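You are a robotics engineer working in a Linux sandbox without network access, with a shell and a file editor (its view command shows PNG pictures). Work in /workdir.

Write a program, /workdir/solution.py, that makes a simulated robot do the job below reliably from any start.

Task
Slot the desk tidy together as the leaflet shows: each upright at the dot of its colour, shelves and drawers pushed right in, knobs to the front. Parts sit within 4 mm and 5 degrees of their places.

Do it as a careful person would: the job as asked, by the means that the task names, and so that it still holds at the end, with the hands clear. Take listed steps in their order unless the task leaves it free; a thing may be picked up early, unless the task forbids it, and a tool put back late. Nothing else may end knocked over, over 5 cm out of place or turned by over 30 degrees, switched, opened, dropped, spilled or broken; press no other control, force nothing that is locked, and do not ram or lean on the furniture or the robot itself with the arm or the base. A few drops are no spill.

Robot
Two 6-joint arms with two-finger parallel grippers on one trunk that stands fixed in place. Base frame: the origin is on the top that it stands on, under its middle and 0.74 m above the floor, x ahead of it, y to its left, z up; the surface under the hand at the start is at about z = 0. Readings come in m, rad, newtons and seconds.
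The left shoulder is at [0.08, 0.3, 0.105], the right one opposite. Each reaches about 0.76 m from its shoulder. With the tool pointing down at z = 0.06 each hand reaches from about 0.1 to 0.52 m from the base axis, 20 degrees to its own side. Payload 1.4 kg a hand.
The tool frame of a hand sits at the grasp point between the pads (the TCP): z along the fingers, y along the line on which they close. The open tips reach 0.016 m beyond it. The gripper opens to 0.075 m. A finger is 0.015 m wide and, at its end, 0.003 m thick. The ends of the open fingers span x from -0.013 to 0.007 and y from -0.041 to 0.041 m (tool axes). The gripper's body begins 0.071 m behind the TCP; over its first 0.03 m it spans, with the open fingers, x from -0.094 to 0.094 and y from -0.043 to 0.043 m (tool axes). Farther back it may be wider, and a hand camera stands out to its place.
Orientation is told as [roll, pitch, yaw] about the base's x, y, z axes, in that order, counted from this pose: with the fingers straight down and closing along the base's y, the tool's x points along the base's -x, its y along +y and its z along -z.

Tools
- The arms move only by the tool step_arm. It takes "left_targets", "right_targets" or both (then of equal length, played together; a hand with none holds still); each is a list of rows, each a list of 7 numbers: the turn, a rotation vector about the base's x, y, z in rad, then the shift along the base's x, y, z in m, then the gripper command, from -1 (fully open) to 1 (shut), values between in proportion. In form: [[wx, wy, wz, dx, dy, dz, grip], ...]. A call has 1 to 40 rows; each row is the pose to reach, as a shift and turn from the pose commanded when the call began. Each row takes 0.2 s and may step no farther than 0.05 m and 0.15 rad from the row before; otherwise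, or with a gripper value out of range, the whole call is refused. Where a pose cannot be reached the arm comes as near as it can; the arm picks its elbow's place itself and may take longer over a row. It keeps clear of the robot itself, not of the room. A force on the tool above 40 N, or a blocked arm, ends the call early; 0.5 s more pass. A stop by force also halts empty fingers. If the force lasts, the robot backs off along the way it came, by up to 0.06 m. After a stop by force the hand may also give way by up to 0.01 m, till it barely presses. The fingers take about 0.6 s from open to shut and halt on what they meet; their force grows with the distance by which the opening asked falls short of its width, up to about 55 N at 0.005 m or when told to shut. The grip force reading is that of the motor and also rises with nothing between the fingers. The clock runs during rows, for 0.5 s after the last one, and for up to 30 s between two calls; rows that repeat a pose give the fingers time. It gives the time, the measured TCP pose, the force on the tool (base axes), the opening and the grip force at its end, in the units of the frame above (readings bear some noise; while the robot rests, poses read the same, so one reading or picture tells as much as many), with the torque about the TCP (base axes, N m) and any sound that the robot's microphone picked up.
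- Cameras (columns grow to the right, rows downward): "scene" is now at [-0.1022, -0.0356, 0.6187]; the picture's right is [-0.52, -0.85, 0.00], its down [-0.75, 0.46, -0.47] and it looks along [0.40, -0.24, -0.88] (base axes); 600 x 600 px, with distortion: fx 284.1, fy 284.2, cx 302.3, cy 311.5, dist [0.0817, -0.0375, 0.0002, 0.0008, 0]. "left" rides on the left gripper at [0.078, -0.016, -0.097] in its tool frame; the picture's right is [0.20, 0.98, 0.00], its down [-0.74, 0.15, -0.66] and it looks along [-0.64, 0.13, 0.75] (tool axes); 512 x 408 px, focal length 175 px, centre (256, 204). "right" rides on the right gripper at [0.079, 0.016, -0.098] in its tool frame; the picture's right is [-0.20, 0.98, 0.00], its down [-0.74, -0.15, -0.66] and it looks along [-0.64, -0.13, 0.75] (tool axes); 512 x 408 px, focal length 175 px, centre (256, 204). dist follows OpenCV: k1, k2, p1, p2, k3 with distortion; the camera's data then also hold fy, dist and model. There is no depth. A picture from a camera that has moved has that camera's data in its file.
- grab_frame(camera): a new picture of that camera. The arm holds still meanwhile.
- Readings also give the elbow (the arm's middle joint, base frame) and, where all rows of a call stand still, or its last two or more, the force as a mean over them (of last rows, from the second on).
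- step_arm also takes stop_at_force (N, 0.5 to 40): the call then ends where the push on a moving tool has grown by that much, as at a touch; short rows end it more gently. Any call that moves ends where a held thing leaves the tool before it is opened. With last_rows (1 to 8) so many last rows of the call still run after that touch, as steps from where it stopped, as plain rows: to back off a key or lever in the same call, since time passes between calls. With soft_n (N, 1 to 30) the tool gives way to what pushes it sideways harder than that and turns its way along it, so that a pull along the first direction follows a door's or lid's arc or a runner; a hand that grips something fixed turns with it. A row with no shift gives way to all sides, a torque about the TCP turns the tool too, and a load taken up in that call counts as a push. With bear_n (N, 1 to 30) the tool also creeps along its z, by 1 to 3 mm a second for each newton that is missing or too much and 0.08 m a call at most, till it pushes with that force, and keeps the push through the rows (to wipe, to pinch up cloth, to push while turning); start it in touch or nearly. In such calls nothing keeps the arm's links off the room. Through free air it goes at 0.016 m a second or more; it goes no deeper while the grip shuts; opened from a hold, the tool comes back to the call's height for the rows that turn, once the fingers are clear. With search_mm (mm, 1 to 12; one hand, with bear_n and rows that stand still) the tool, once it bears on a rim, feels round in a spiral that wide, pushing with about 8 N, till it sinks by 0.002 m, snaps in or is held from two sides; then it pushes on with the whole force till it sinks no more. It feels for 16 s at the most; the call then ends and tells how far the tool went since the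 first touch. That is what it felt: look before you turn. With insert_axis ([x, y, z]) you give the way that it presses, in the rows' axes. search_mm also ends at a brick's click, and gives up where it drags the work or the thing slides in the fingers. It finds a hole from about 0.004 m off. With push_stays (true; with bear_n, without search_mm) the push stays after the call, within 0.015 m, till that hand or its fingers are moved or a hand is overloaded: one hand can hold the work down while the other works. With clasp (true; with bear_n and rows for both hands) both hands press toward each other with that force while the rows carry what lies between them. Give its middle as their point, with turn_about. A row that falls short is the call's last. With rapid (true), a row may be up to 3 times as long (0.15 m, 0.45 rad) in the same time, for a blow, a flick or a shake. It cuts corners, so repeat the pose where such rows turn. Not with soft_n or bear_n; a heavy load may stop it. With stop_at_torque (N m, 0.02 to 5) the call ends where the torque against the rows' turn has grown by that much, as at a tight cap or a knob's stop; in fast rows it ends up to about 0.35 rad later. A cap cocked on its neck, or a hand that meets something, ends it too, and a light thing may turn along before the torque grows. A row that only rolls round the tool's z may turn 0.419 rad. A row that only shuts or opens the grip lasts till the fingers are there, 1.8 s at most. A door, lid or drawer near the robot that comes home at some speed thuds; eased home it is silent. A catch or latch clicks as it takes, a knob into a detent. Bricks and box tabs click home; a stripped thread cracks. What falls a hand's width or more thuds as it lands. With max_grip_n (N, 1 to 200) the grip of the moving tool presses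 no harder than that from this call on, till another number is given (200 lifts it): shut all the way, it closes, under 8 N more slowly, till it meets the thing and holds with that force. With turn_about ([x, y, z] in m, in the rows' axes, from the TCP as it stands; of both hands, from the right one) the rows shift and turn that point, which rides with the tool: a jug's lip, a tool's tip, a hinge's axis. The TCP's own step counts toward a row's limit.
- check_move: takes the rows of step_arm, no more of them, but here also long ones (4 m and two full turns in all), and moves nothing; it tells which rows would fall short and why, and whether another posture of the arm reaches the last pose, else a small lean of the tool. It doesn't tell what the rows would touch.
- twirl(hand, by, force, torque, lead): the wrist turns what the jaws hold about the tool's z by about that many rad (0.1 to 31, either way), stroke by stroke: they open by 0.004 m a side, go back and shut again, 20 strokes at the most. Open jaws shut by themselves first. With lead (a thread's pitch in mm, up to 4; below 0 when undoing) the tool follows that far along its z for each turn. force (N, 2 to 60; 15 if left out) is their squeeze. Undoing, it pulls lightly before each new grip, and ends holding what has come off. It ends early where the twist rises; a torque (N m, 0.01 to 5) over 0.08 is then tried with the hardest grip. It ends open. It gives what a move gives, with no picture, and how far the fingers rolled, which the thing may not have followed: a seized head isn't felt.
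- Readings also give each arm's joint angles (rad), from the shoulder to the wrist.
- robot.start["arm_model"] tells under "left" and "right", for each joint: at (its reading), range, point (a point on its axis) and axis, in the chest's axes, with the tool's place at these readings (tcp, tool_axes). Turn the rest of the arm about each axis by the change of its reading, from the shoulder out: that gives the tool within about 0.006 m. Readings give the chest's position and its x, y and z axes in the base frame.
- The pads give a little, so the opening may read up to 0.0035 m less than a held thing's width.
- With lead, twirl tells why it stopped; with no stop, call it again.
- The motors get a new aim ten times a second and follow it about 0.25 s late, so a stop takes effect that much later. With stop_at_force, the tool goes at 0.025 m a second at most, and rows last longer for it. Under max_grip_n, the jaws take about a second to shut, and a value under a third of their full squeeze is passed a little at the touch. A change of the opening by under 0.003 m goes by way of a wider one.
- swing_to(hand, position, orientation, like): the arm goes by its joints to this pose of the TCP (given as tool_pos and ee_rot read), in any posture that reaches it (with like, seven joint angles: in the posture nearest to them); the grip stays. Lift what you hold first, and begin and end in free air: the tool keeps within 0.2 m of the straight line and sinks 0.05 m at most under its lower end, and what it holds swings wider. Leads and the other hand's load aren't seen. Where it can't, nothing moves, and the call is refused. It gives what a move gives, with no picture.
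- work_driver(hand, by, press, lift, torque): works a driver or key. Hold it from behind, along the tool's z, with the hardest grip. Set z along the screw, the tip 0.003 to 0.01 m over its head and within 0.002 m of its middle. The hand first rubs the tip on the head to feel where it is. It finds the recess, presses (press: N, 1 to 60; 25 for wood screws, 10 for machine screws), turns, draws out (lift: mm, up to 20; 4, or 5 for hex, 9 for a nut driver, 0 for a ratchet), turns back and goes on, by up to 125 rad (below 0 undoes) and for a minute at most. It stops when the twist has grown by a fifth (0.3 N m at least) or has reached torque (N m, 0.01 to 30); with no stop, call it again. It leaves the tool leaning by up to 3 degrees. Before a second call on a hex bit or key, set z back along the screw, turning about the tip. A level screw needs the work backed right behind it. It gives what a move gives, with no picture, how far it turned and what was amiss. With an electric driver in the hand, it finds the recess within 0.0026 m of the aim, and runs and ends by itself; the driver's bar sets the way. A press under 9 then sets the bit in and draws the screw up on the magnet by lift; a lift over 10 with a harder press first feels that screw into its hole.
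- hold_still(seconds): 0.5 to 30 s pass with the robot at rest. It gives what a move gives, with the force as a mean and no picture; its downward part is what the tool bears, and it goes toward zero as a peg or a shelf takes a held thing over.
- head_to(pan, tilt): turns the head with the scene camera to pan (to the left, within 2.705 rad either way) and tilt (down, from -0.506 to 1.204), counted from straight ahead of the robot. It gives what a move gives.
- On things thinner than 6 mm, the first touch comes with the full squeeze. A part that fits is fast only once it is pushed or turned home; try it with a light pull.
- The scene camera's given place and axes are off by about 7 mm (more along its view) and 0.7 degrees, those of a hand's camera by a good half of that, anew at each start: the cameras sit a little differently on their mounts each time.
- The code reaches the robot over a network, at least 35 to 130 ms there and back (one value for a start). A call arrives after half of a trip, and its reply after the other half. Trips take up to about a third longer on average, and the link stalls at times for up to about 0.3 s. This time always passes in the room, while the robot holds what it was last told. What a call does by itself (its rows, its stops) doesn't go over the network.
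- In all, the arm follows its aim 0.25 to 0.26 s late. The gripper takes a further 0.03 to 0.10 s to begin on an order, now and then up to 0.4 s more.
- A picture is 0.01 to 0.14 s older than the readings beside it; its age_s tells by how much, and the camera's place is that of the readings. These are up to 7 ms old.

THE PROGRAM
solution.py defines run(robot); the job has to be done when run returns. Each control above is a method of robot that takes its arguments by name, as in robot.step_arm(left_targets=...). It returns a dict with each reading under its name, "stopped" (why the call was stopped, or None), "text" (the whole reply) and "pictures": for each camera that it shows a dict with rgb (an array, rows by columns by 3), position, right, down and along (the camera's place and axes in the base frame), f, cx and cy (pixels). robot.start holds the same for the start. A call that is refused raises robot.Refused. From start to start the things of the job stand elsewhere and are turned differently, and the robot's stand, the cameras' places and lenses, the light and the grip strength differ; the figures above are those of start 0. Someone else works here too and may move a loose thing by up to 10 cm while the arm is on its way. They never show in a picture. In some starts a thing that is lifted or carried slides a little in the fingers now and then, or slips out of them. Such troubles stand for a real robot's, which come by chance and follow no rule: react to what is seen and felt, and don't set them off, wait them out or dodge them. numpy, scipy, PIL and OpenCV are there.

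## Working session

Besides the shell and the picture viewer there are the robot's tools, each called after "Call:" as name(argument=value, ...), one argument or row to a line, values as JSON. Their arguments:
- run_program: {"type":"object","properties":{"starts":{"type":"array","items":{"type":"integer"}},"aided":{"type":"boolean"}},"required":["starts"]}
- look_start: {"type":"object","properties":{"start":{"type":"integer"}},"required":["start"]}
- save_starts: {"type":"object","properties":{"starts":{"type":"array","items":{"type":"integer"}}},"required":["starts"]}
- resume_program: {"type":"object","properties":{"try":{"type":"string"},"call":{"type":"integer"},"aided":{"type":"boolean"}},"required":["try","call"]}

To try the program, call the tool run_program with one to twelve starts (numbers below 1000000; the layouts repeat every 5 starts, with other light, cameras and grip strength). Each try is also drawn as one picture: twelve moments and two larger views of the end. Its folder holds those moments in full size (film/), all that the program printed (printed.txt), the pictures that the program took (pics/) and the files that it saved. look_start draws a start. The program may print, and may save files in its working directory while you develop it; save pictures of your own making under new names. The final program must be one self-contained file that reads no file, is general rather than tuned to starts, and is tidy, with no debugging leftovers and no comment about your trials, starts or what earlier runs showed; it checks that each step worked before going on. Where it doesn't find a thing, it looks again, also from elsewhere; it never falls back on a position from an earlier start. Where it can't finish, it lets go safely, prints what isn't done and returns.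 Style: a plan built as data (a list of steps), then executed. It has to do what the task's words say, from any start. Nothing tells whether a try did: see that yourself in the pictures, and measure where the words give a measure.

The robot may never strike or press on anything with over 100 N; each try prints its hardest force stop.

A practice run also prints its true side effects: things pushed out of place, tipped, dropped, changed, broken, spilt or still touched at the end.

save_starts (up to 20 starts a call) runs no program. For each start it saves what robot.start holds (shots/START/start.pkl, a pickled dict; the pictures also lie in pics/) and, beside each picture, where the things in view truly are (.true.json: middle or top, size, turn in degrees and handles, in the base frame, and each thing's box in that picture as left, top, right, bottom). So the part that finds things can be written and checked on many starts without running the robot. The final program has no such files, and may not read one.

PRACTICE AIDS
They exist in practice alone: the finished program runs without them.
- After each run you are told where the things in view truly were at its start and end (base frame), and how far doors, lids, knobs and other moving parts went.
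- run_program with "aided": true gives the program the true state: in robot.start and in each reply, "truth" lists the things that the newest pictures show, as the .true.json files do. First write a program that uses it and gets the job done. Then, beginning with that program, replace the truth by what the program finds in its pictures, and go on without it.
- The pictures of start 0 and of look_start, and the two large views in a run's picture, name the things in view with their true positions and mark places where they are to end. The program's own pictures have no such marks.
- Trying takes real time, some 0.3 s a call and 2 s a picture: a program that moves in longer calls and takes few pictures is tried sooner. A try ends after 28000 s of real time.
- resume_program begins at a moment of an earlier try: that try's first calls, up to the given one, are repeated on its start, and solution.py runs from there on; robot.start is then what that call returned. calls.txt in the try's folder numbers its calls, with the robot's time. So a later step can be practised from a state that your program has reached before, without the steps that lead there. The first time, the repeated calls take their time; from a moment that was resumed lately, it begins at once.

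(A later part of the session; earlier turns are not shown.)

View /workdir/v/a.png

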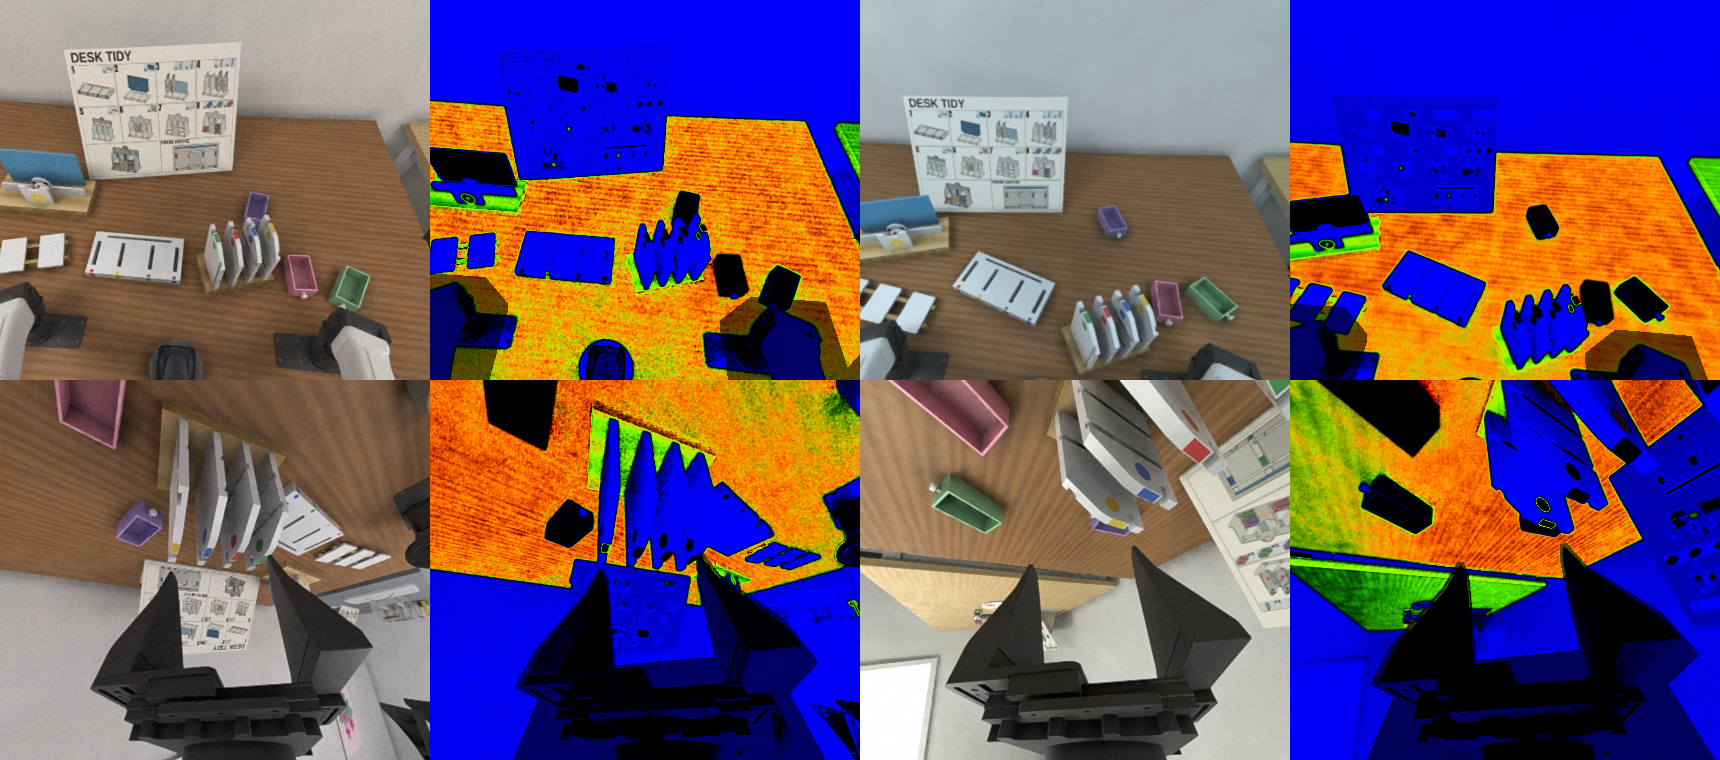

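```bash
cd /workdir && wc -l src/*.py dev/*.py && cat src/a_geom.py src/b_shape.py src/c_parts.py
```

```text
   104 src/a_geom.py
   194 src/b_shape.py
    97 src/c_parts.py
   283 src/d_vision.py
    83 src/e_kin.py
   134 src/f_room.py
   151 src/g_arm.py
   237 src/h_bench.py
    58 src/i_survey.py
     9 dev/dry.py
    82 dev/e1.py
   102 dev/e2.py
    10 dev/e3.py
    35 dev/kin0.py
    43 dev/lib.py
    26 dev/m1.py
    10 dev/m10.py
    17 dev/m11.py
    23 dev/m12.py
    33 dev/m13.py
     8 dev/m14.py
     8 dev/m15.py
    18 dev/m16.py
    17 dev/m17.py
     8 dev/m18.py
     8 dev/m19.py
    14 dev/m2.py
    16 dev/m3.py
    23 dev/m4.py
    12 dev/m5.py
     9 dev/m6.py
    19 dev/m7.py
     8 dev/m8.py
     9 dev/m9.py
    19 dev/mont.py
    42 dev/p1.py
    46 dev/prelude.py
    54 dev/stub.py
    13 dev/t1.py
    16 dev/t2.py
    43 dev/t3.py
    21 dev/t4.py
    14 dev/t5.py
    27 dev/t6.py
    13 dev/t7.py
    70 dev/t8.py
    16 dev/t9.py
    31 dev/x1.py
    28 dev/x2.py
    30 dev/x3.py
    28 dev/x4.py
    50 dev/xbase.py
    40 dev/zoom.py
  2509 total
from dataclasses import dataclass
from functools import cache, cached_property, partial
from itertools import permutations, product

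import cv2
import numpy as np
from scipy.sparse.csgraph import dijkstra
from scipy.spatial import ConvexHull
from scipy.spatial.transform import Rotation

MM = 0.001
DEG = np.pi / 180
HANDS = ("left", "right")
X, Y, Z = np.eye(3)


# ---------------------------------------------------------------- poses

def turn(vector):
    """Rotation matrix of a rotation vector."""
    return cv2.Rodrigues(np.array(vector, float))[0]


def turn_vector(matrix):
    """Rotation vector of a rotation matrix."""
    return Rotation.from_matrix(matrix[:3, :3]).as_rotvec()


def frame(rotation=None, origin=(0, 0, 0)):
    pose = np.eye(4)
    if rotation is not None:
        pose[:3, :3] = rotation
    pose[:3, 3] = origin
    return pose


def shift(x=0.0, y=0.0, z=0.0):
    return frame(None, (x, y, z))


def spin(x=0.0, y=0.0, z=0.0):
    return frame(turn((x, y, z)))


def inverse(pose):
    return frame(pose[:3, :3].T, -pose[:3, :3].T @ pose[:3, 3])


def apply(pose, points):
    return np.asarray(points) @ pose[:3, :3].T + pose[:3, 3]


def twist_pose(twist):
    """Pose of six numbers: shift, then rotation vector."""
    return frame(turn(twist[3:]), twist[:3])


def pose_twist(pose):
    return np.r_[pose[:3, 3], turn_vector(pose)]


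def at(x=0.0, y=0.0, z=0.0):
    """A shift given in mm."""
    return shift(x * MM, y * MM, z * MM)


def on_table(x, y, yaw):
    return frame(turn((0, 0, yaw)), (x, y, 0))


def heading(pose):
    return np.arctan2(pose[1, 0], pose[0, 0])


def flattened(pose):
    return on_table(*pose[:2, 3], heading(pose))


def apart(first, last):
    """How far two poses are from each other, with a turn counted as the way of a point 0.1 m out."""
    return norm(last[:3, 3] - first[:3, 3]) + 0.1 * norm(turn_vector(inverse(first) @ last))


def between(first, last, share):
    """The pose a share of the way along the straight line from first to last."""
    rotation = turn(share * turn_vector(last[:3, :3] @ first[:3, :3].T)) @ first[:3, :3]
    return frame(rotation, first[:3, 3] + share * (last[:3, 3] - first[:3, 3]))


def grid(*axes):
    """All combinations of the values of some axes, one to a row."""
    return np.stack(np.meshgrid(*axes, indexing="ij"), axis=-1).reshape(-1, len(axes))


def norm(vectors):
    return np.linalg.norm(vectors, axis=-1)


def cross(a, b):
    return np.stack([a[..., 1] * b[..., 2] - a[..., 2] * b[..., 1],
                     a[..., 2] * b[..., 0] - a[..., 0] * b[..., 2],
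                     a[..., 0] * b[..., 1] - a[..., 1] * b[..., 0]], axis=-1)


# ---------------------------------------------------------------- solid models

PAINTS = {
    "white": (200, 200, 198), "table": (132, 97, 67), "pine": (170, 142, 98), "board": (83, 130, 160),
    "red": (192, 80, 77), "yellow": (205, 172, 77), "green": (82, 146, 94), "blue": (70, 100, 166),
    "pink": (185, 114, 128), "mint": (116, 160, 120), "purple": (130, 110, 162)}
PAINT_INDEX = {name: index for index, name in enumerate(PAINTS)}
PAINT_RGB = np.array(list(PAINTS.values()), float)


class Prism:
    """An outline (mm) drawn out along one axis; the outline's coordinates are the other two axes."""

    def __init__(self, outline, axis, low, high, paint="white"):
        outline = np.array(outline, float) * MM
        following = np.roll(outline, -1, axis=0)
        if np.sum(outline[:, 0] * following[:, 1] - outline[:, 1] * following[:, 0]) < 0:
            outline = outline[::-1]
        self.corner = outline
        self.side = np.roll(outline, -1, axis=0) - outline
        self.outward = self.side[:, ::-1] * (1, -1) / norm(self.side)[:, None]
        self.axis, self.plane = axis, [k for k in range(3) if k != axis]
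        self.low, self.high = sorted((low * MM, high * MM))
        self.paint = PAINT_INDEX[paint]
        self.bounds = np.array([self.lift(outline.min(0), self.low), self.lift(outline.max(0), self.high)])

    def lift(self, flat, level):
        points = np.zeros(np.shape(flat)[:-1] + (3,))
        points[..., self.plane] = flat
        points[..., self.axis] = level
        return points

    def encloses(self, flat):
        above = flat[:, 1:] - self.corner[:, 1]
        spans = (above < 0) != (above < self.side[:, 1])
        edge = self.corner[:, 0] + above * self.side[:, 0] / (self.side[:, 1] + 1e-12)
        return np.sum(spans & (flat[:, :1] < edge), axis=1) % 2 == 1

    def contains(self, points):
        level = points[:, self.axis]
        return (level > self.low) & (level < self.high) & self.encloses(points[:, self.plane])

    def cast(self, eye, rays):
        """Ray parameter of the first hit (inf for none) and the normal there."""
        reach, normal = np.full(len(rays), np.inf), np.zeros((len(rays), 3))
        slabs = (self.bounds[:, None] - eye) / (rays + 1e-12)
        near = np.flatnonzero(np.maximum(slabs.min(0).max(1), 0) <= slabs.max(0).min(1))
        if len(near) == 0:
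            return reach, normal
        flat, rise, start = rays[near][:, self.plane], rays[near, self.axis] + 1e-12, eye[self.plane]
        facing = flat @ self.outward.T
        t = np.sum((self.corner - start) * self.outward, axis=1) / np.minimum(facing, -1e-12)
        along = (t * (flat @ self.side.T) + np.sum((start - self.corner) * self.side, axis=1))
        level = eye[self.axis] + t * rise[:, None]
        t[(facing >= 0) | (t < 0) | (along < 0) | (along > np.sum(self.side ** 2, axis=1))
          | (level < self.low) | (level > self.high)] = np.inf
        wall = t.min(1)
        cap = (np.where(rise > 0, self.low, self.high) - eye[self.axis]) / rise
        cap[(cap < 0) | ~self.encloses(start + cap[:, None] * flat)] = np.inf
        reach[near] = np.minimum(wall, cap)
        normal[near] = np.where((cap < wall)[:, None], self.lift(0 * flat, -np.sign(rise)),
                                self.lift(self.outward[t.argmin(1)], 0))
        return reach, normal

    def edges(self):
        for level in (self.low, self.high):
            yield from zip(self.lift(self.corner, level), self.lift(self.corner + self.side, level))
        sharp = self.corner[np.sum(self.outward * np.roll(self.outward, 1, axis=0), axis=1) < 0.8]
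        yield from zip(self.lift(sharp, self.low), self.lift(sharp, self.high))


def rectangle(u0, u1, v0, v1):
    return [(u0, v0), (u1, v0), (u1, v1), (u0, v1)]


def circle(u, v, radius, sides=12):
    angle = (np.arange(sides) + 0.5) * 2 * np.pi / sides
    radius = radius * 2 / (1 + np.cos(np.pi / sides))
    return np.c_[u + radius * np.cos(angle), v + radius * np.sin(angle)]


def mirrored(half):
    """A whole outline from its right half."""
    return list(half) + [(-u, v) for u, v in reversed(half) if u]


def band(outline, axis, low, high):
    """The piece of an outline that lies between two levels of one coordinate."""
    outline = list(np.array(outline, float))
    for level, sign in ((low, 1), (high, -1)):
        kept = []
        for first, last in zip(outline, outline[1:] + outline[:1]):
            a, b = sign * (first[axis] - level), sign * (last[axis] - level)
            kept += [first] * int(a >= 0) + ([first + (last - first) * a / (a - b)] if a * b < 0 else [])
        outline = kept
    return outline


def block(x0, x1, y0, y1, z0, z1, paint="white"):
    return Prism(rectangle(x0, x1, y0, y1), 2, z0, z1, paint)


def spot(outline, axis, level, paint):
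    return Prism(outline, axis, level - 0.03, level + 0.03, paint)


class Hull:
    """The convex wrapping of some corners."""

    def __init__(self, corners):
        wrap = ConvexHull(corners)
        self.corners, self.facets = corners[wrap.vertices], corners[wrap.simplices]
        self.planes = np.unique(wrap.equations.round(5), axis=0)
        self.bounds = np.array([corners.min(0), corners.max(0)])

    def distance(self, points):
        return (points @ self.planes[:, :3].T + self.planes[:, 3]).max(-1)

    @cache
    def dots(self, spacing):
        """The corners, and points strewn over the surface."""
        share = np.array([(i, j, 24 - i - j) for i in range(25) for j in range(25 - i)]) / 24
        points = np.r_[self.corners, (share @ self.facets).reshape(-1, 3)]
        first = np.unique(np.floor(points / spacing + 0.37), axis=0, return_index=True)[1]
        return points[np.union1d(first, np.arange(len(self.corners)))]


class Shape:
    """Prisms and thin painted marks on them, with points strung along all their real edges."""

    SPACING = 2.5 * MM

    def __init__(self, solids, marks=()):
        self.solids, self.prisms = list(solids), list(solids) + list(marks)
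        points, tangents = self.string(edge for solid in self.solids for edge in solid.edges())
        real = self.is_crease(points, tangents)
        points, tangents = points[real], tangents[real]
        for mark in marks:
            level = (mark.low + mark.high) / 2
            rim = self.string(zip(mark.lift(mark.corner, level), mark.lift(mark.corner + mark.side, level)))
            points, tangents = np.r_[points, rim[0]], np.r_[tangents, rim[1]]
        unique = np.sort(np.unique(np.round(points / (0.6 * MM)), axis=0, return_index=True)[1])
        self.points, self.tangents = points[unique], tangents[unique]
        self.hull = Hull(np.concatenate([solid.lift(solid.corner, level) for solid in self.solids
                                         for level in (solid.low, solid.high)]))
        self.bounds, self.middle = self.hull.bounds, self.hull.bounds.mean(0)

    def string(self, edges):
        points, tangents = [], []
        for first, last in edges:
            length = norm(last - first)
            count = max(1, round(length / self.SPACING))
            points.append(first + np.outer((np.arange(count) + 0.5) / count, last - first))
            tangents.append(np.tile((last - first) / length, (count, 1)))
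        return np.concatenate(points), np.concatenate(tangents)

    def contains(self, points):
        return np.any([solid.contains(points) for solid in self.solids], axis=0)

    def is_crease(self, points, tangents):
        first = cross(tangents, np.array([0.36, 0.48, 0.8]))
        first /= norm(first)[:, None]
        second = cross(tangents, first)
        filled = sum(self.contains(points + 0.1 * MM * (np.cos(angle) * first + np.sin(angle) * second))
                     .astype(int) for angle in (np.arange(12) + 0.3) * np.pi / 6)
        return (filled > 0) & (filled < 12) & (filled != 6)


class Wires(Shape):
    """Bare lines (mm) that hide nothing."""

    def __init__(self, lines):
        lines = [np.array(line, float) * MM for line in lines]
        self.points, self.tangents = self.string(edge for line in lines for edge in zip(line, line[1:]))
        self.prisms, self.bounds = [], np.zeros((2, 3))


def cast(bodies, eye, rays):
    """First hits of rays on (shape, pose) pairs: ray parameter, normal, paint and the body's index."""
    reach, normal = np.full(len(rays), np.inf), np.zeros((len(rays), 3))
    paint, owner = np.full(len(rays), -1), np.full(len(rays), -1)
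    for index, (shape, pose) in enumerate(bodies):
        local_eye, local = apply(inverse(pose), eye), rays @ pose[:3, :3]
        slabs = (shape.bounds[:, None] + [[[-MM]], [[MM]]] - local_eye) / (local + 1e-12)
        near = np.flatnonzero(np.maximum(slabs.min(0).max(1), 0) <= slabs.max(0).min(1))
        for prism in shape.prisms if len(near) else ():
            t, n = prism.cast(local_eye, local[near])
            closer = t < reach[near]
            hit = near[closer]
            reach[hit], normal[hit] = t[closer], n[closer] @ pose[:3, :3].T
            paint[hit], owner[hit] = prism.paint, index
    return reach, normal, paint, owner


# ---------------------------------------------------------------- the kit, in mm
# Each part's own frame is turned as it stands in the tidy: x to the right, y to the back, z up.

SLOT_X = {"red": -96.5, "yellow": -36.5, "green": 36.5, "blue": 96.5}
SHELF_LEVELS = (57.5, 102.0)
PANEL_Y, RAIL_Y, BOARD_Y = -39.3, 25.0, 45.3


def base_shape():
    edges = [-111] + [x + side for x in SLOT_X.values() for side in (-4.75, 4.75)] + [111]
    solids = [block(-105, 105, -50, 50, 0, 5), block(-111, 111, -58, -36.2, 0, 20),
              block(-111, 111, 30.2, 42.1, 0, 20), block(-111, 111, 48.6, 58, 0, 20),
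              block(-111, -80.2, 42.1, 48.6, 0, 20), block(80.2, 111, 42.1, 48.6, 0, 20)]
    solids += [block(left, right, -36.2, 30.2, 0, 20) for left, right in zip(edges[::2], edges[1::2])]
    return Shape(solids, [spot(circle(x, -52.6, 4.3), 2, 20, colour) for colour, x in SLOT_X.items()])


def upright_shape(colour, left, right):
    """left and right tell the grooves of each face: "panel", or the number of shelves."""
    profile = [(-36, 7), (-35, 6), (29, 6), (30, 7), (30, 20), (42, 20), (42, 148), (28.3, 148), (28.3, 134), (21.7, 134),
               (21.7, 148), (0, 148), (-16, 142.5), (-48, 117), (-48, 20), (-36, 20)]
    solids = [Prism(profile, 0, -1.5, 1.5)]
    for side, grooves in ((-1, left), (1, right)):
        if grooves == "panel":
            axis, cuts = 0, [PANEL_Y - 3.3, PANEL_Y + 3.3]
        else:
            axis, cuts = 1, [level + rise for level in SHELF_LEVELS[:grooves] for rise in (0, 6.6)]
        cuts = [-200] + cuts + [200]
        solids += [Prism(band(profile, axis, low, high), 0, 1.5 * side, 4.5 * side)
                   for low, high in zip(cuts[::2], cuts[1::2])]
    marks = [spot(circle(3, 130, 8.5), 0, side, colour) for side in (-4.5, 4.5)]
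    return Shape(solids, marks + [spot(rectangle(-3.8, 3.8, 0.5, 18), 2, 148, colour)])


def board_shape():
    return Shape([Prism(mirrored([(80, 6), (80, 20), (101, 20), (101, 124)]), 1, -3, 3, "board")])


def rail_shape():
    notch = [(-7.2, 0), (-4.8, 5), (-4.8, 14), (4.8, 14), (4.8, 5), (7.2, 0)]
    outline = [(SLOT_X[colour] + x, z) for colour in ("green", "blue") for x, z in notch]
    outline += [(111, 0), (111, 34), (105, 40)]
    outline += [(26 * np.cos(a), 41 + 26 * np.sin(a)) for a in np.linspace(-0.04, 1.4, 6)]
    return Shape([Prism(mirrored(outline), 1, -3, 3)])


def panel_shape():
    outline = mirrored([(33, 0), (35, 2), (35, 74), (16, 74), (13.5, 68), (7.5, 63.3), (0, 62)])
    return Shape([Prism(outline, 1, -3, 3)], [spot(circle(0, 35, 20, 16), 1, -3, "yellow")])


def shelf_shape():
    return Shape([Prism(mirrored([(26.5, -45), (28.5, -43), (28.5, 43), (26.5, 45)]), 2, 0, 6)])


def drawer_shape(paint):
    solids = [block(-24.5, 24.5, -44, 44, 0, 3, paint), Prism(circle(0, 18, 6.5, 10), 1, -56, -51),
              Prism(circle(0, 18, 3.5, 8), 1, -51, -44)]
    for side in (-1, 1):
        solids += [block(*sorted((21.5 * side, 24.5 * side)), -44, 44, 0, 35, paint),
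                   block(-24.5, 24.5, *sorted((41 * side, 44 * side)), 0, 35, paint)]
    return Shape(solids)


def rest_shape():
    return Shape([block(-125, 125, y - 5, y + 5, 0, 14, "pine") for y in (-22, 22)])


def leaflet_shape():
    return Shape([Prism([(-96, 0), (96, 0), (0, 265)], 0, -210, 210)])


# ---------------------------------------------------------------- the gripper, in mm in the tool's frame

def finger_lines(hand, opening):
    """The edges of the two fingers that stand out in the hand's own camera."""
    lines = []
    for near, (bend, top) in ((True, ((25.2, -53.8), -61.5)), (False, ((22.9, -48.5), -68))):
        outer = [(5.9, 2.7, 15), (5.9, 7.5, -11.7), (5.9, *bend), (5.9, bend[0], top)]
        outer += [(-24, bend[0], top)] * near
        side = -1 if near == (hand == "left") else 1
        lines += [[(x, side * (y + opening / MM / 2), z) for x, y, z in line]
                  for line in (outer, [(-5.3, -0.5, 14.9), (-48.4, 2.1, -32.2)])]
    return lines


def gripper_lumps(opening):
    """Corners of convex lumps that together cover the fingers and the gripper's body."""
    cuts = [(-6, 0, 3, 16), (-30, 1, 7.6, -12), (-66, 3, 25, -50), (-90, 4, 25.5, -68)]
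    lumps = []
    for side in (-1, 1):
        rings = [[(x, side * (y + opening / MM / 2), z) for x in (6, back) for y in (inner, outer)]
                 for back, inner, outer, z in cuts]
        lumps += [lower + upper for lower, upper in zip(rings, rings[1:])]
    lumps.append([(x, y, z) for x in (6, -94) for y in (-48, 48) for z in (-63, -100)])
    lumps.append([(x, y, z) for x in (-14, -74) for y in (-30, 30) for z in (-100, -165)])
    return np.array(lumps) * MM
```

```bash
cd /workdir && cat src/d_vision.py
```

```text
# ---------------------------------------------------------------- pictures

TABLE = np.array([(0.05, -0.93), (0.7, 0.93)])


class View:
    """A picture with its lens, and the camera's pose as read and as believed."""

    def __init__(self, picture):
        self.rgb = cv2.GaussianBlur(picture["rgb"].astype(np.float32), (0, 0), 0.5)
        self.focal = np.array([picture["f"], picture.get("fy", picture["f"])])
        self.centre = np.array([picture["cx"], picture["cy"]]) - 0.5
        self.dist = np.array(picture.get("dist", np.zeros(5)), float)
        axes = Rotation.from_matrix(np.c_[picture["right"], picture["down"], picture["along"]])
        self.read = frame(axes.as_matrix(), picture["position"])
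        self.pose = self.read.copy()
        self.size = np.array(self.rgb.shape[1::-1])
        self.blind = np.zeros(self.rgb.shape[:2], bool)

    def pixels(self, points):
        """Where points given in the camera's frame fall in the picture."""
        flat = points[..., :2] / np.maximum(points[..., 2:], 1e-3)
        if self.dist.any():
            k1, k2, p1, p2, _ = self.dist
            x, y = flat[..., 0], flat[..., 1]
            r2 = np.minimum(x * x + y * y, 2.0)
            scale = 1 + k1 * r2 + k2 * r2 * r2
            flat = np.stack([x * scale + 2 * p1 * x * y + p2 * (r2 + 2 * x * x),
                             y * scale + 2 * p2 * x * y + p1 * (r2 + 2 * y * y)], axis=-1)
        return flat * self.focal + self.centre

    def rays(self, pixels):
        """Directions in the camera's frame, with a depth of one."""
        flat = (np.asarray(pixels, float) - self.centre) / self.focal
        if self.dist.any():
            flat = cv2.undistortPoints(flat.reshape(-1, 1, 2), np.eye(3), self.dist).reshape(flat.shape)
        return np.concatenate([flat, np.ones(flat.shape[:-1] + (1,))], axis=-1)

    def shows(self, pixels, border=2):
        inside = np.all((pixels > border) & (pixels < self.size - 1 - border), axis=-1)
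        column, row = np.moveaxis(np.clip(np.round(pixels), 0, self.size - 1).astype(int), -1, 0)
        return inside & ~self.blind[row, column]

    def colours(self, pixels):
        mesh = pixels.reshape(len(pixels), -1, 2).astype(np.float32)
        found = cv2.remap(self.rgb, mesh, None, cv2.INTER_CUBIC, borderMode=cv2.BORDER_REPLICATE)
        return found.reshape(pixels.shape[:-1] + (3,))

    def covered(self, lumps, rim):
        """The pixels that convex lumps (sets of points in the base frame) cover, widened by a rim."""
        mask = np.zeros(self.blind.shape, np.uint8)
        for lump in lumps:
            local = apply(inverse(self.pose), lump)
            if local[:, 2].max() > 0.01:
                pixels = np.clip(self.pixels(local[local[:, 2] > 0.01]), -3000, 3000)
                cv2.fillConvexPoly(mask, cv2.convexHull(pixels.round().astype(np.int32)), 1)
        return cv2.dilate(mask, np.ones((2 * rim + 1,) * 2, np.uint8)) > 0

    @cached_property
    def likeness(self):
        """How much each pixel looks like each paint, with the light judged by the table's wood."""
        tint = np.log(self.rgb + 8)
        wood = (np.diff(tint, axis=2) < -0.15).all(2) & ~self.blind
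        if wood.sum() > 2000:
            tint += np.log(np.add(PAINTS["table"], 8)) - np.median(tint[wood], axis=0)
        likeness = []
        for name, rgb in PAINTS.items():
            miss = tint - np.log(np.add(rgb, 8), dtype=np.float32)
            light = miss.mean(2)
            hue = np.sum((miss - light[..., None]) ** 2, axis=2) / (0.12 if name in SLOT_X else 0.08) ** 2
            likeness.append(np.exp(-0.5 * (hue + ((light - np.clip(light, -1.1, 0.4)) / 0.15) ** 2)))
        return np.stack(likeness, axis=-1)

    def likeness_at(self, points, hidden):
        """The likeness to each paint at points of the base frame; zero where these cannot be seen."""
        local = apply(inverse(self.pose), points)
        pixels = self.pixels(local)
        column, row = np.moveaxis(np.clip(np.round(pixels), 0, self.size - 1).astype(int), -1, 0)
        seen = (local[..., 2] > 0.03) & self.shows(pixels) & ~hidden[row, column] & (points[..., 0] < TABLE[1, 0])
        return self.likeness[row, column] * seen[..., None]


def sketch(bodies, eye, size=36):
    """The points that an eye sees on some bodies, their paints, and points on the table all round them."""
    corners = np.concatenate([apply(pose, shape.hull.corners) for shape, pose in bodies])
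    shadow = eye + (corners - eye) * eye[2] / np.maximum(eye[2] - corners[:, 2:], 0.2 * eye[2])
    ground = grid(*np.linspace(shadow.min(0) - 0.02, shadow.max(0) + 0.02, size).T[:2], [0.0])
    reach, _, paint, _ = cast(bodies, eye, ground - eye)
    hit = paint >= 0
    near = cv2.dilate(hit.reshape(size, size).astype(np.uint8), np.ones((5, 5))).ravel() > 0
    random = np.random.default_rng(0)
    on, off = (random.permutation(np.flatnonzero(chosen))[:count] for chosen, count in ((hit, 140), (near & ~hit, 90)))
    return eye + (ground - eye)[on] * reach[on, None], paint[on], ground[off]


def colour_votes(likeness, paints, around):
    """How much the likenesses speak for paints at points on a thing, or for bare table at points around it."""
    table = likeness[..., PAINT_INDEX["table"]]
    if around:
        return table - likeness[..., np.setdiff1d(paints, PAINT_INDEX["pine"])].max(-1, initial=0)
    return np.take_along_axis(likeness, np.broadcast_to(paints, table.shape)[..., None], -1)[..., 0] - table


def likely_spots(view, bodies, hidden, area, count):
    """The spots in an area of the table (two corners) at which the colours of rigidly joined bodies show best."""
    cell, pad = 8 * MM, 42
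    xs, ys = (np.arange(round(low / cell) - pad, round(high / cell) + pad) * cell for low, high in zip(*area))
    points, paints, ring = sketch(bodies, np.array([0, -0.25, 0.7]))
    levels = np.round(points[:, 2] / 0.012).astype(int)
    planes = {level: view.likeness_at(grid(xs, ys, [0.012 * level]).reshape(len(xs), len(ys), 3), hidden)
              for level in {0, *levels}}
    layers = {key: colour_votes(planes[key[0]], key[1], False) / len(points) for key in set(zip(levels, paints))}
    maps = [layers[key] for key in zip(levels, paints)] + [colour_votes(planes[0], paints, True) / len(ring)] * len(ring)
    score = np.zeros((24, len(xs) - 2 * pad, len(ys) - 2 * pad), np.float32)
    for total, yaw in zip(score, np.arange(24) * 15 * DEG):
        cells = np.clip(np.round(apply(spin(z=yaw), np.r_[points, ring])[:, :2] / cell).astype(int), -pad, pad) + pad
        for layer, (i, j) in zip(maps, cells):
            total += layer[i:i + total.shape[0], j:j + total.shape[1]]
    score, spots = score.max(0), []
    for _ in range(count):
        i, j = np.unravel_index(score.argmax(), score.shape)
        spots.append((xs[i + pad], ys[j + pad]))
        score[max(i - 4, 0):i + 5, max(j - 4, 0):j + 5] = -np.inf
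    return spots


def likely_places(view, bodies, hidden, area, count):
    """Poses on the table at which the bodies' silhouette best suits the picture, each with its score."""
    moves, places = grid(*[np.arange(-5, 6) * 5 * MM] * 2, [0.0]), []
    for (x, y), yaw in product(likely_spots(view, bodies, hidden, area, 3), np.arange(30) * 12 * DEG):
        place = on_table(x, y, yaw)
        points, paints, ring = sketch([(shape, place @ pose) for shape, pose in bodies], view.pose[:3, 3])
        if len(points) > 20:
            score = sum(colour_votes(view.likeness_at(dots + moves[:, None], hidden), paints, around).mean(1)
                        for dots, around in ((points, False), (ring, True))) / 2
            places.append((score.max() - 0.03 * np.sin(yaw), shift(*moves[score.argmax()]) @ place))
    return sorted(places, key=lambda entry: -entry[0])[:count]


def freedom(pivot, shifts_mm, turns_deg):
    """Twists (columns) for shifts along and turns about the axes of a pivot pose, each one spread large."""
    axes, origin = pivot[:3, :3].T, pivot[:3, 3]
    twists = np.r_[np.c_[axes, 0 * axes] * MM, np.c_[cross(origin, axes), axes] * DEG]
    spreads = np.r_[np.broadcast_to(shifts_mm, 3), np.broadcast_to(turns_deg, 3)].astype(float)
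    return (twists * spreads[:, None])[spreads > 0].T


def screw(twist):
    """The motion that a twist leads to."""
    move, rotation = twist[:3], twist[3:]
    bent = cross(rotation, move)
    return frame(turn(rotation), move + bent / 2 + cross(rotation, bent) / 6)


def unscrew(motion):
    """The twist that leads to a small motion."""
    rotation = turn_vector(motion)
    return np.r_[motion[:3, 3] - cross(rotation, motion[:3, 3]) / 2, rotation]


class Outline:
    """The visible edge points of some bodies in a view, and the picture's edges found across each."""

    def __init__(self, view, bodies, others, reach):
        eye = inverse(view.pose)
        bodies = [(shape, eye @ pose) for shape, pose in bodies]
        scene = bodies + [(shape, eye @ pose) for shape, pose in others]
        points = np.concatenate([apply(pose, shape.points) for shape, pose in bodies])
        tangents = np.concatenate([shape.tangents @ pose[:3, :3].T for shape, pose in bodies])
        pixels = view.pixels(points)
        along = view.pixels(points + tangents * Shape.SPACING) - pixels
        length = norm(along) + 1e-9
        thinned = np.diff(np.floor(np.cumsum(np.minimum(length / 2.5, 1))), prepend=0) > 0
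        keep = np.flatnonzero(thinned & (points[:, 2] > 0.03) & view.shows(pixels))
        keep = keep[(1 - cast(scene, np.zeros(3), points[keep])[0]) * norm(points[keep]) < 0.4 * MM]
        self.view, self.count = view, len(keep)
        self.points, self.pixels = points[keep], pixels[keep]
        along = along[keep] / length[keep, None]
        self.normals = along[:, ::-1] * (1, -1)
        if self.count:
            self.find_edges(along, self.expected_contrast(scene, eye), reach)

    def expected_contrast(self, scene, eye):
        """The change of log colour across each edge; none where the background is unknown."""
        up, height = eye[:3, 2], self.view.pose[2, 3]
        rays = self.view.rays(np.r_[self.pixels + 0.6 * self.normals, self.pixels - 0.6 * self.normals])
        _, normal, paint, _ = cast(scene, np.zeros(3), rays)
        colour = PAINT_RGB[paint] * (0.58 + 0.42 * np.maximum(normal @ up, -0.3))[:, None]
        ground = apply(self.view.pose, rays * (height / np.maximum(-rays @ up, 1e-6))[:, None])
        on_top = (paint < 0) & (np.abs(ground[:, 0] - 0.3) < 0.4) & (np.abs(ground[:, 1]) < 0.8)
        colour[paint < 0] = np.nan
        colour[on_top] = PAINTS["table"]
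        return np.nan_to_num(np.log(colour[:self.count] / colour[self.count:]))

    def find_edges(self, along, contrast, reach):
        steps = np.arange(-reach - 1, reach + 1.01, 0.5)
        lines = self.pixels[:, None] + steps[None, :, None] * self.normals[:, None]
        colour = np.maximum(sum(self.view.colours(lines + k * along[:, None]) for k in (-1, 0, 1)) / 3, 0)
        slope = norm(colour[:, 2:] - colour[:, :-2]) * self.view.shows(lines[:, 1:-1], 0)
        before, peak, after = slope[:, :-2], slope[:, 1:-1], slope[:, 2:]
        place = steps[2:-2] + 0.25 * (after - before) / np.maximum(2 * peak - before - after, 1e-6)
        size = peak * 170 / (colour[:, 2:-2].mean(2) + 35)
        strength = np.where((peak >= before) & (peak > after) & (peak > 3.5), 1 - 150 / (size ** 2 + 150), 0)
        change = np.log((colour[:, 4:] + 8) / (colour[:, :-4] + 8))
        light = contrast.mean(1, keepdims=True)
        hue = norm(contrast - light)[:, None]
        same_hue = np.clip(np.einsum("nsc,nc->ns", change, contrast - light) / (0.2 * hue ** 2 + 1e-9), 0, 1)
        same_light = (change.sum(2) * light > 0) | (np.abs(light) < np.where(hue > 0.2, 0.6, 0.3))
        strength *= np.where(hue > 0.2, same_hue, 1) * same_light
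        best = np.argsort(-strength, axis=1)[:, :2 + reach // 2]
        self.weight = np.clip(np.hypot(hue / 0.45, light / 0.7), 0.2, 1)[:, 0]
        self.strength = np.take_along_axis(strength, best, 1)
        self.offset = np.where(self.strength > 0, np.take_along_axis(place, best, 1), 1e3)

    def travel(self, motion):
        """How far each point goes across its edge, in pixels, if the bodies move so in the camera's frame."""
        return np.sum((self.view.pixels(apply(motion, self.points)) - self.pixels) * self.normals, axis=1)

    def slopes(self, twists):
        return np.stack([self.travel(screw(twist * 0.01)) * 100 for twist in twists.T], axis=1)

    def support(self, travel, width):
        """Each point's best edge: how well it fits, and how far off it lies."""
        miss = self.offset - travel[:, None]
        match = self.strength * np.exp(-0.5 * (miss / width) ** 2)
        best = match.argmax(1)
        rows = np.arange(self.count)
        return match[rows, best], miss[rows, best]

    def search(self, twists, reach, start):
        """The amounts of the twists that lay the most points on edges."""
        slopes = self.slopes(twists).astype(np.float32)
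        steps = np.arange(-reach - 1, reach + 1.01, 0.5)
        random = np.random.default_rng(0)
        rows = (np.arange(self.count) * len(steps)).astype(np.int32)
        seeds, spread = -start[None], 1.0
        for width, draws in ((2.0, 2500), (1.6, 800), (1.2, 600), (0.9, 500), (0.8, 400)):
            match = self.strength[:, None] * np.exp(-0.5 * ((self.offset[:, None] - steps[:, None]) / width) ** 2)
            table = (match.max(2) * self.weight[:, None]).ravel()
            tries = seeds[random.integers(len(seeds), size=draws)]
            tries = np.r_[seeds, 0 * seeds[:1], tries + spread * random.normal(size=tries.shape)]
            cells = np.clip(2 * (tries.astype(np.float32) @ slopes.T + reach + 1) + 0.5, 0, len(steps) - 1)
            score = table[cells.astype(np.int32) + rows].sum(1) / self.weight.sum()
            score -= 0.004 * np.sum((tries + start) ** 2, axis=1)
            seeds, spread = tries[np.argsort(-score)[:12]], spread * 0.42
        return seeds[0]


class Fit:
    """Lays the edges of rigidly joined bodies on those of a picture.

    twists (base frame) tell how the bodies may lie off their given poses. motion is the correction,
    quality the share of the visible outline that was found, and count the number of points on it.
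    """

    def __init__(self, view, bodies, twists, others=(), reach=10):
        eye = inverse(view.pose)
        rotation = eye[:3, :3]
        turns = rotation @ twists[3:]
        local = np.r_[rotation @ twists[:3] + cross(eye[:3, 3], turns.T).T, turns]
        self.amounts = np.zeros(twists.shape[1])
        self.motion, self.quality, self.count = np.eye(4), 0.0, 0
        self.doubt = twists @ twists.T
        for span in ([reach] if reach > 3 else []) + [3, 2]:
            outline = Outline(view, [(shape, self.motion @ pose) for shape, pose in bodies], others, span)
            if outline.count < 12:
                self.quality = 0.0
                return
            step = outline.search(local, span, self.amounts) if span > 3 else 0 * self.amounts
            slopes = outline.slopes(local)
            for width in (1.0, 0.8, 0.6, 0.5) if span > 2 else (0.5, 0.45, 0.4):
                match, miss = outline.support(outline.travel(screw(local @ step)), width)
                weighted = slopes.T * match * outline.weight / 0.6 ** 2
                firmness = weighted @ slopes + np.eye(len(step))
                step = step + np.linalg.solve(firmness, weighted @ np.clip(miss, -3, 3) - self.amounts - step)
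            self.amounts = self.amounts + step
            self.motion = screw(twists @ step) @ self.motion
        match, self.miss = outline.support(outline.travel(screw(local @ step)), 0.8)
        self.outline, self.match, self.count = outline, match, outline.count
        self.quality = np.average(match, weights=outline.weight)
        self.doubt = twists @ np.linalg.solve(firmness, twists.T)
```

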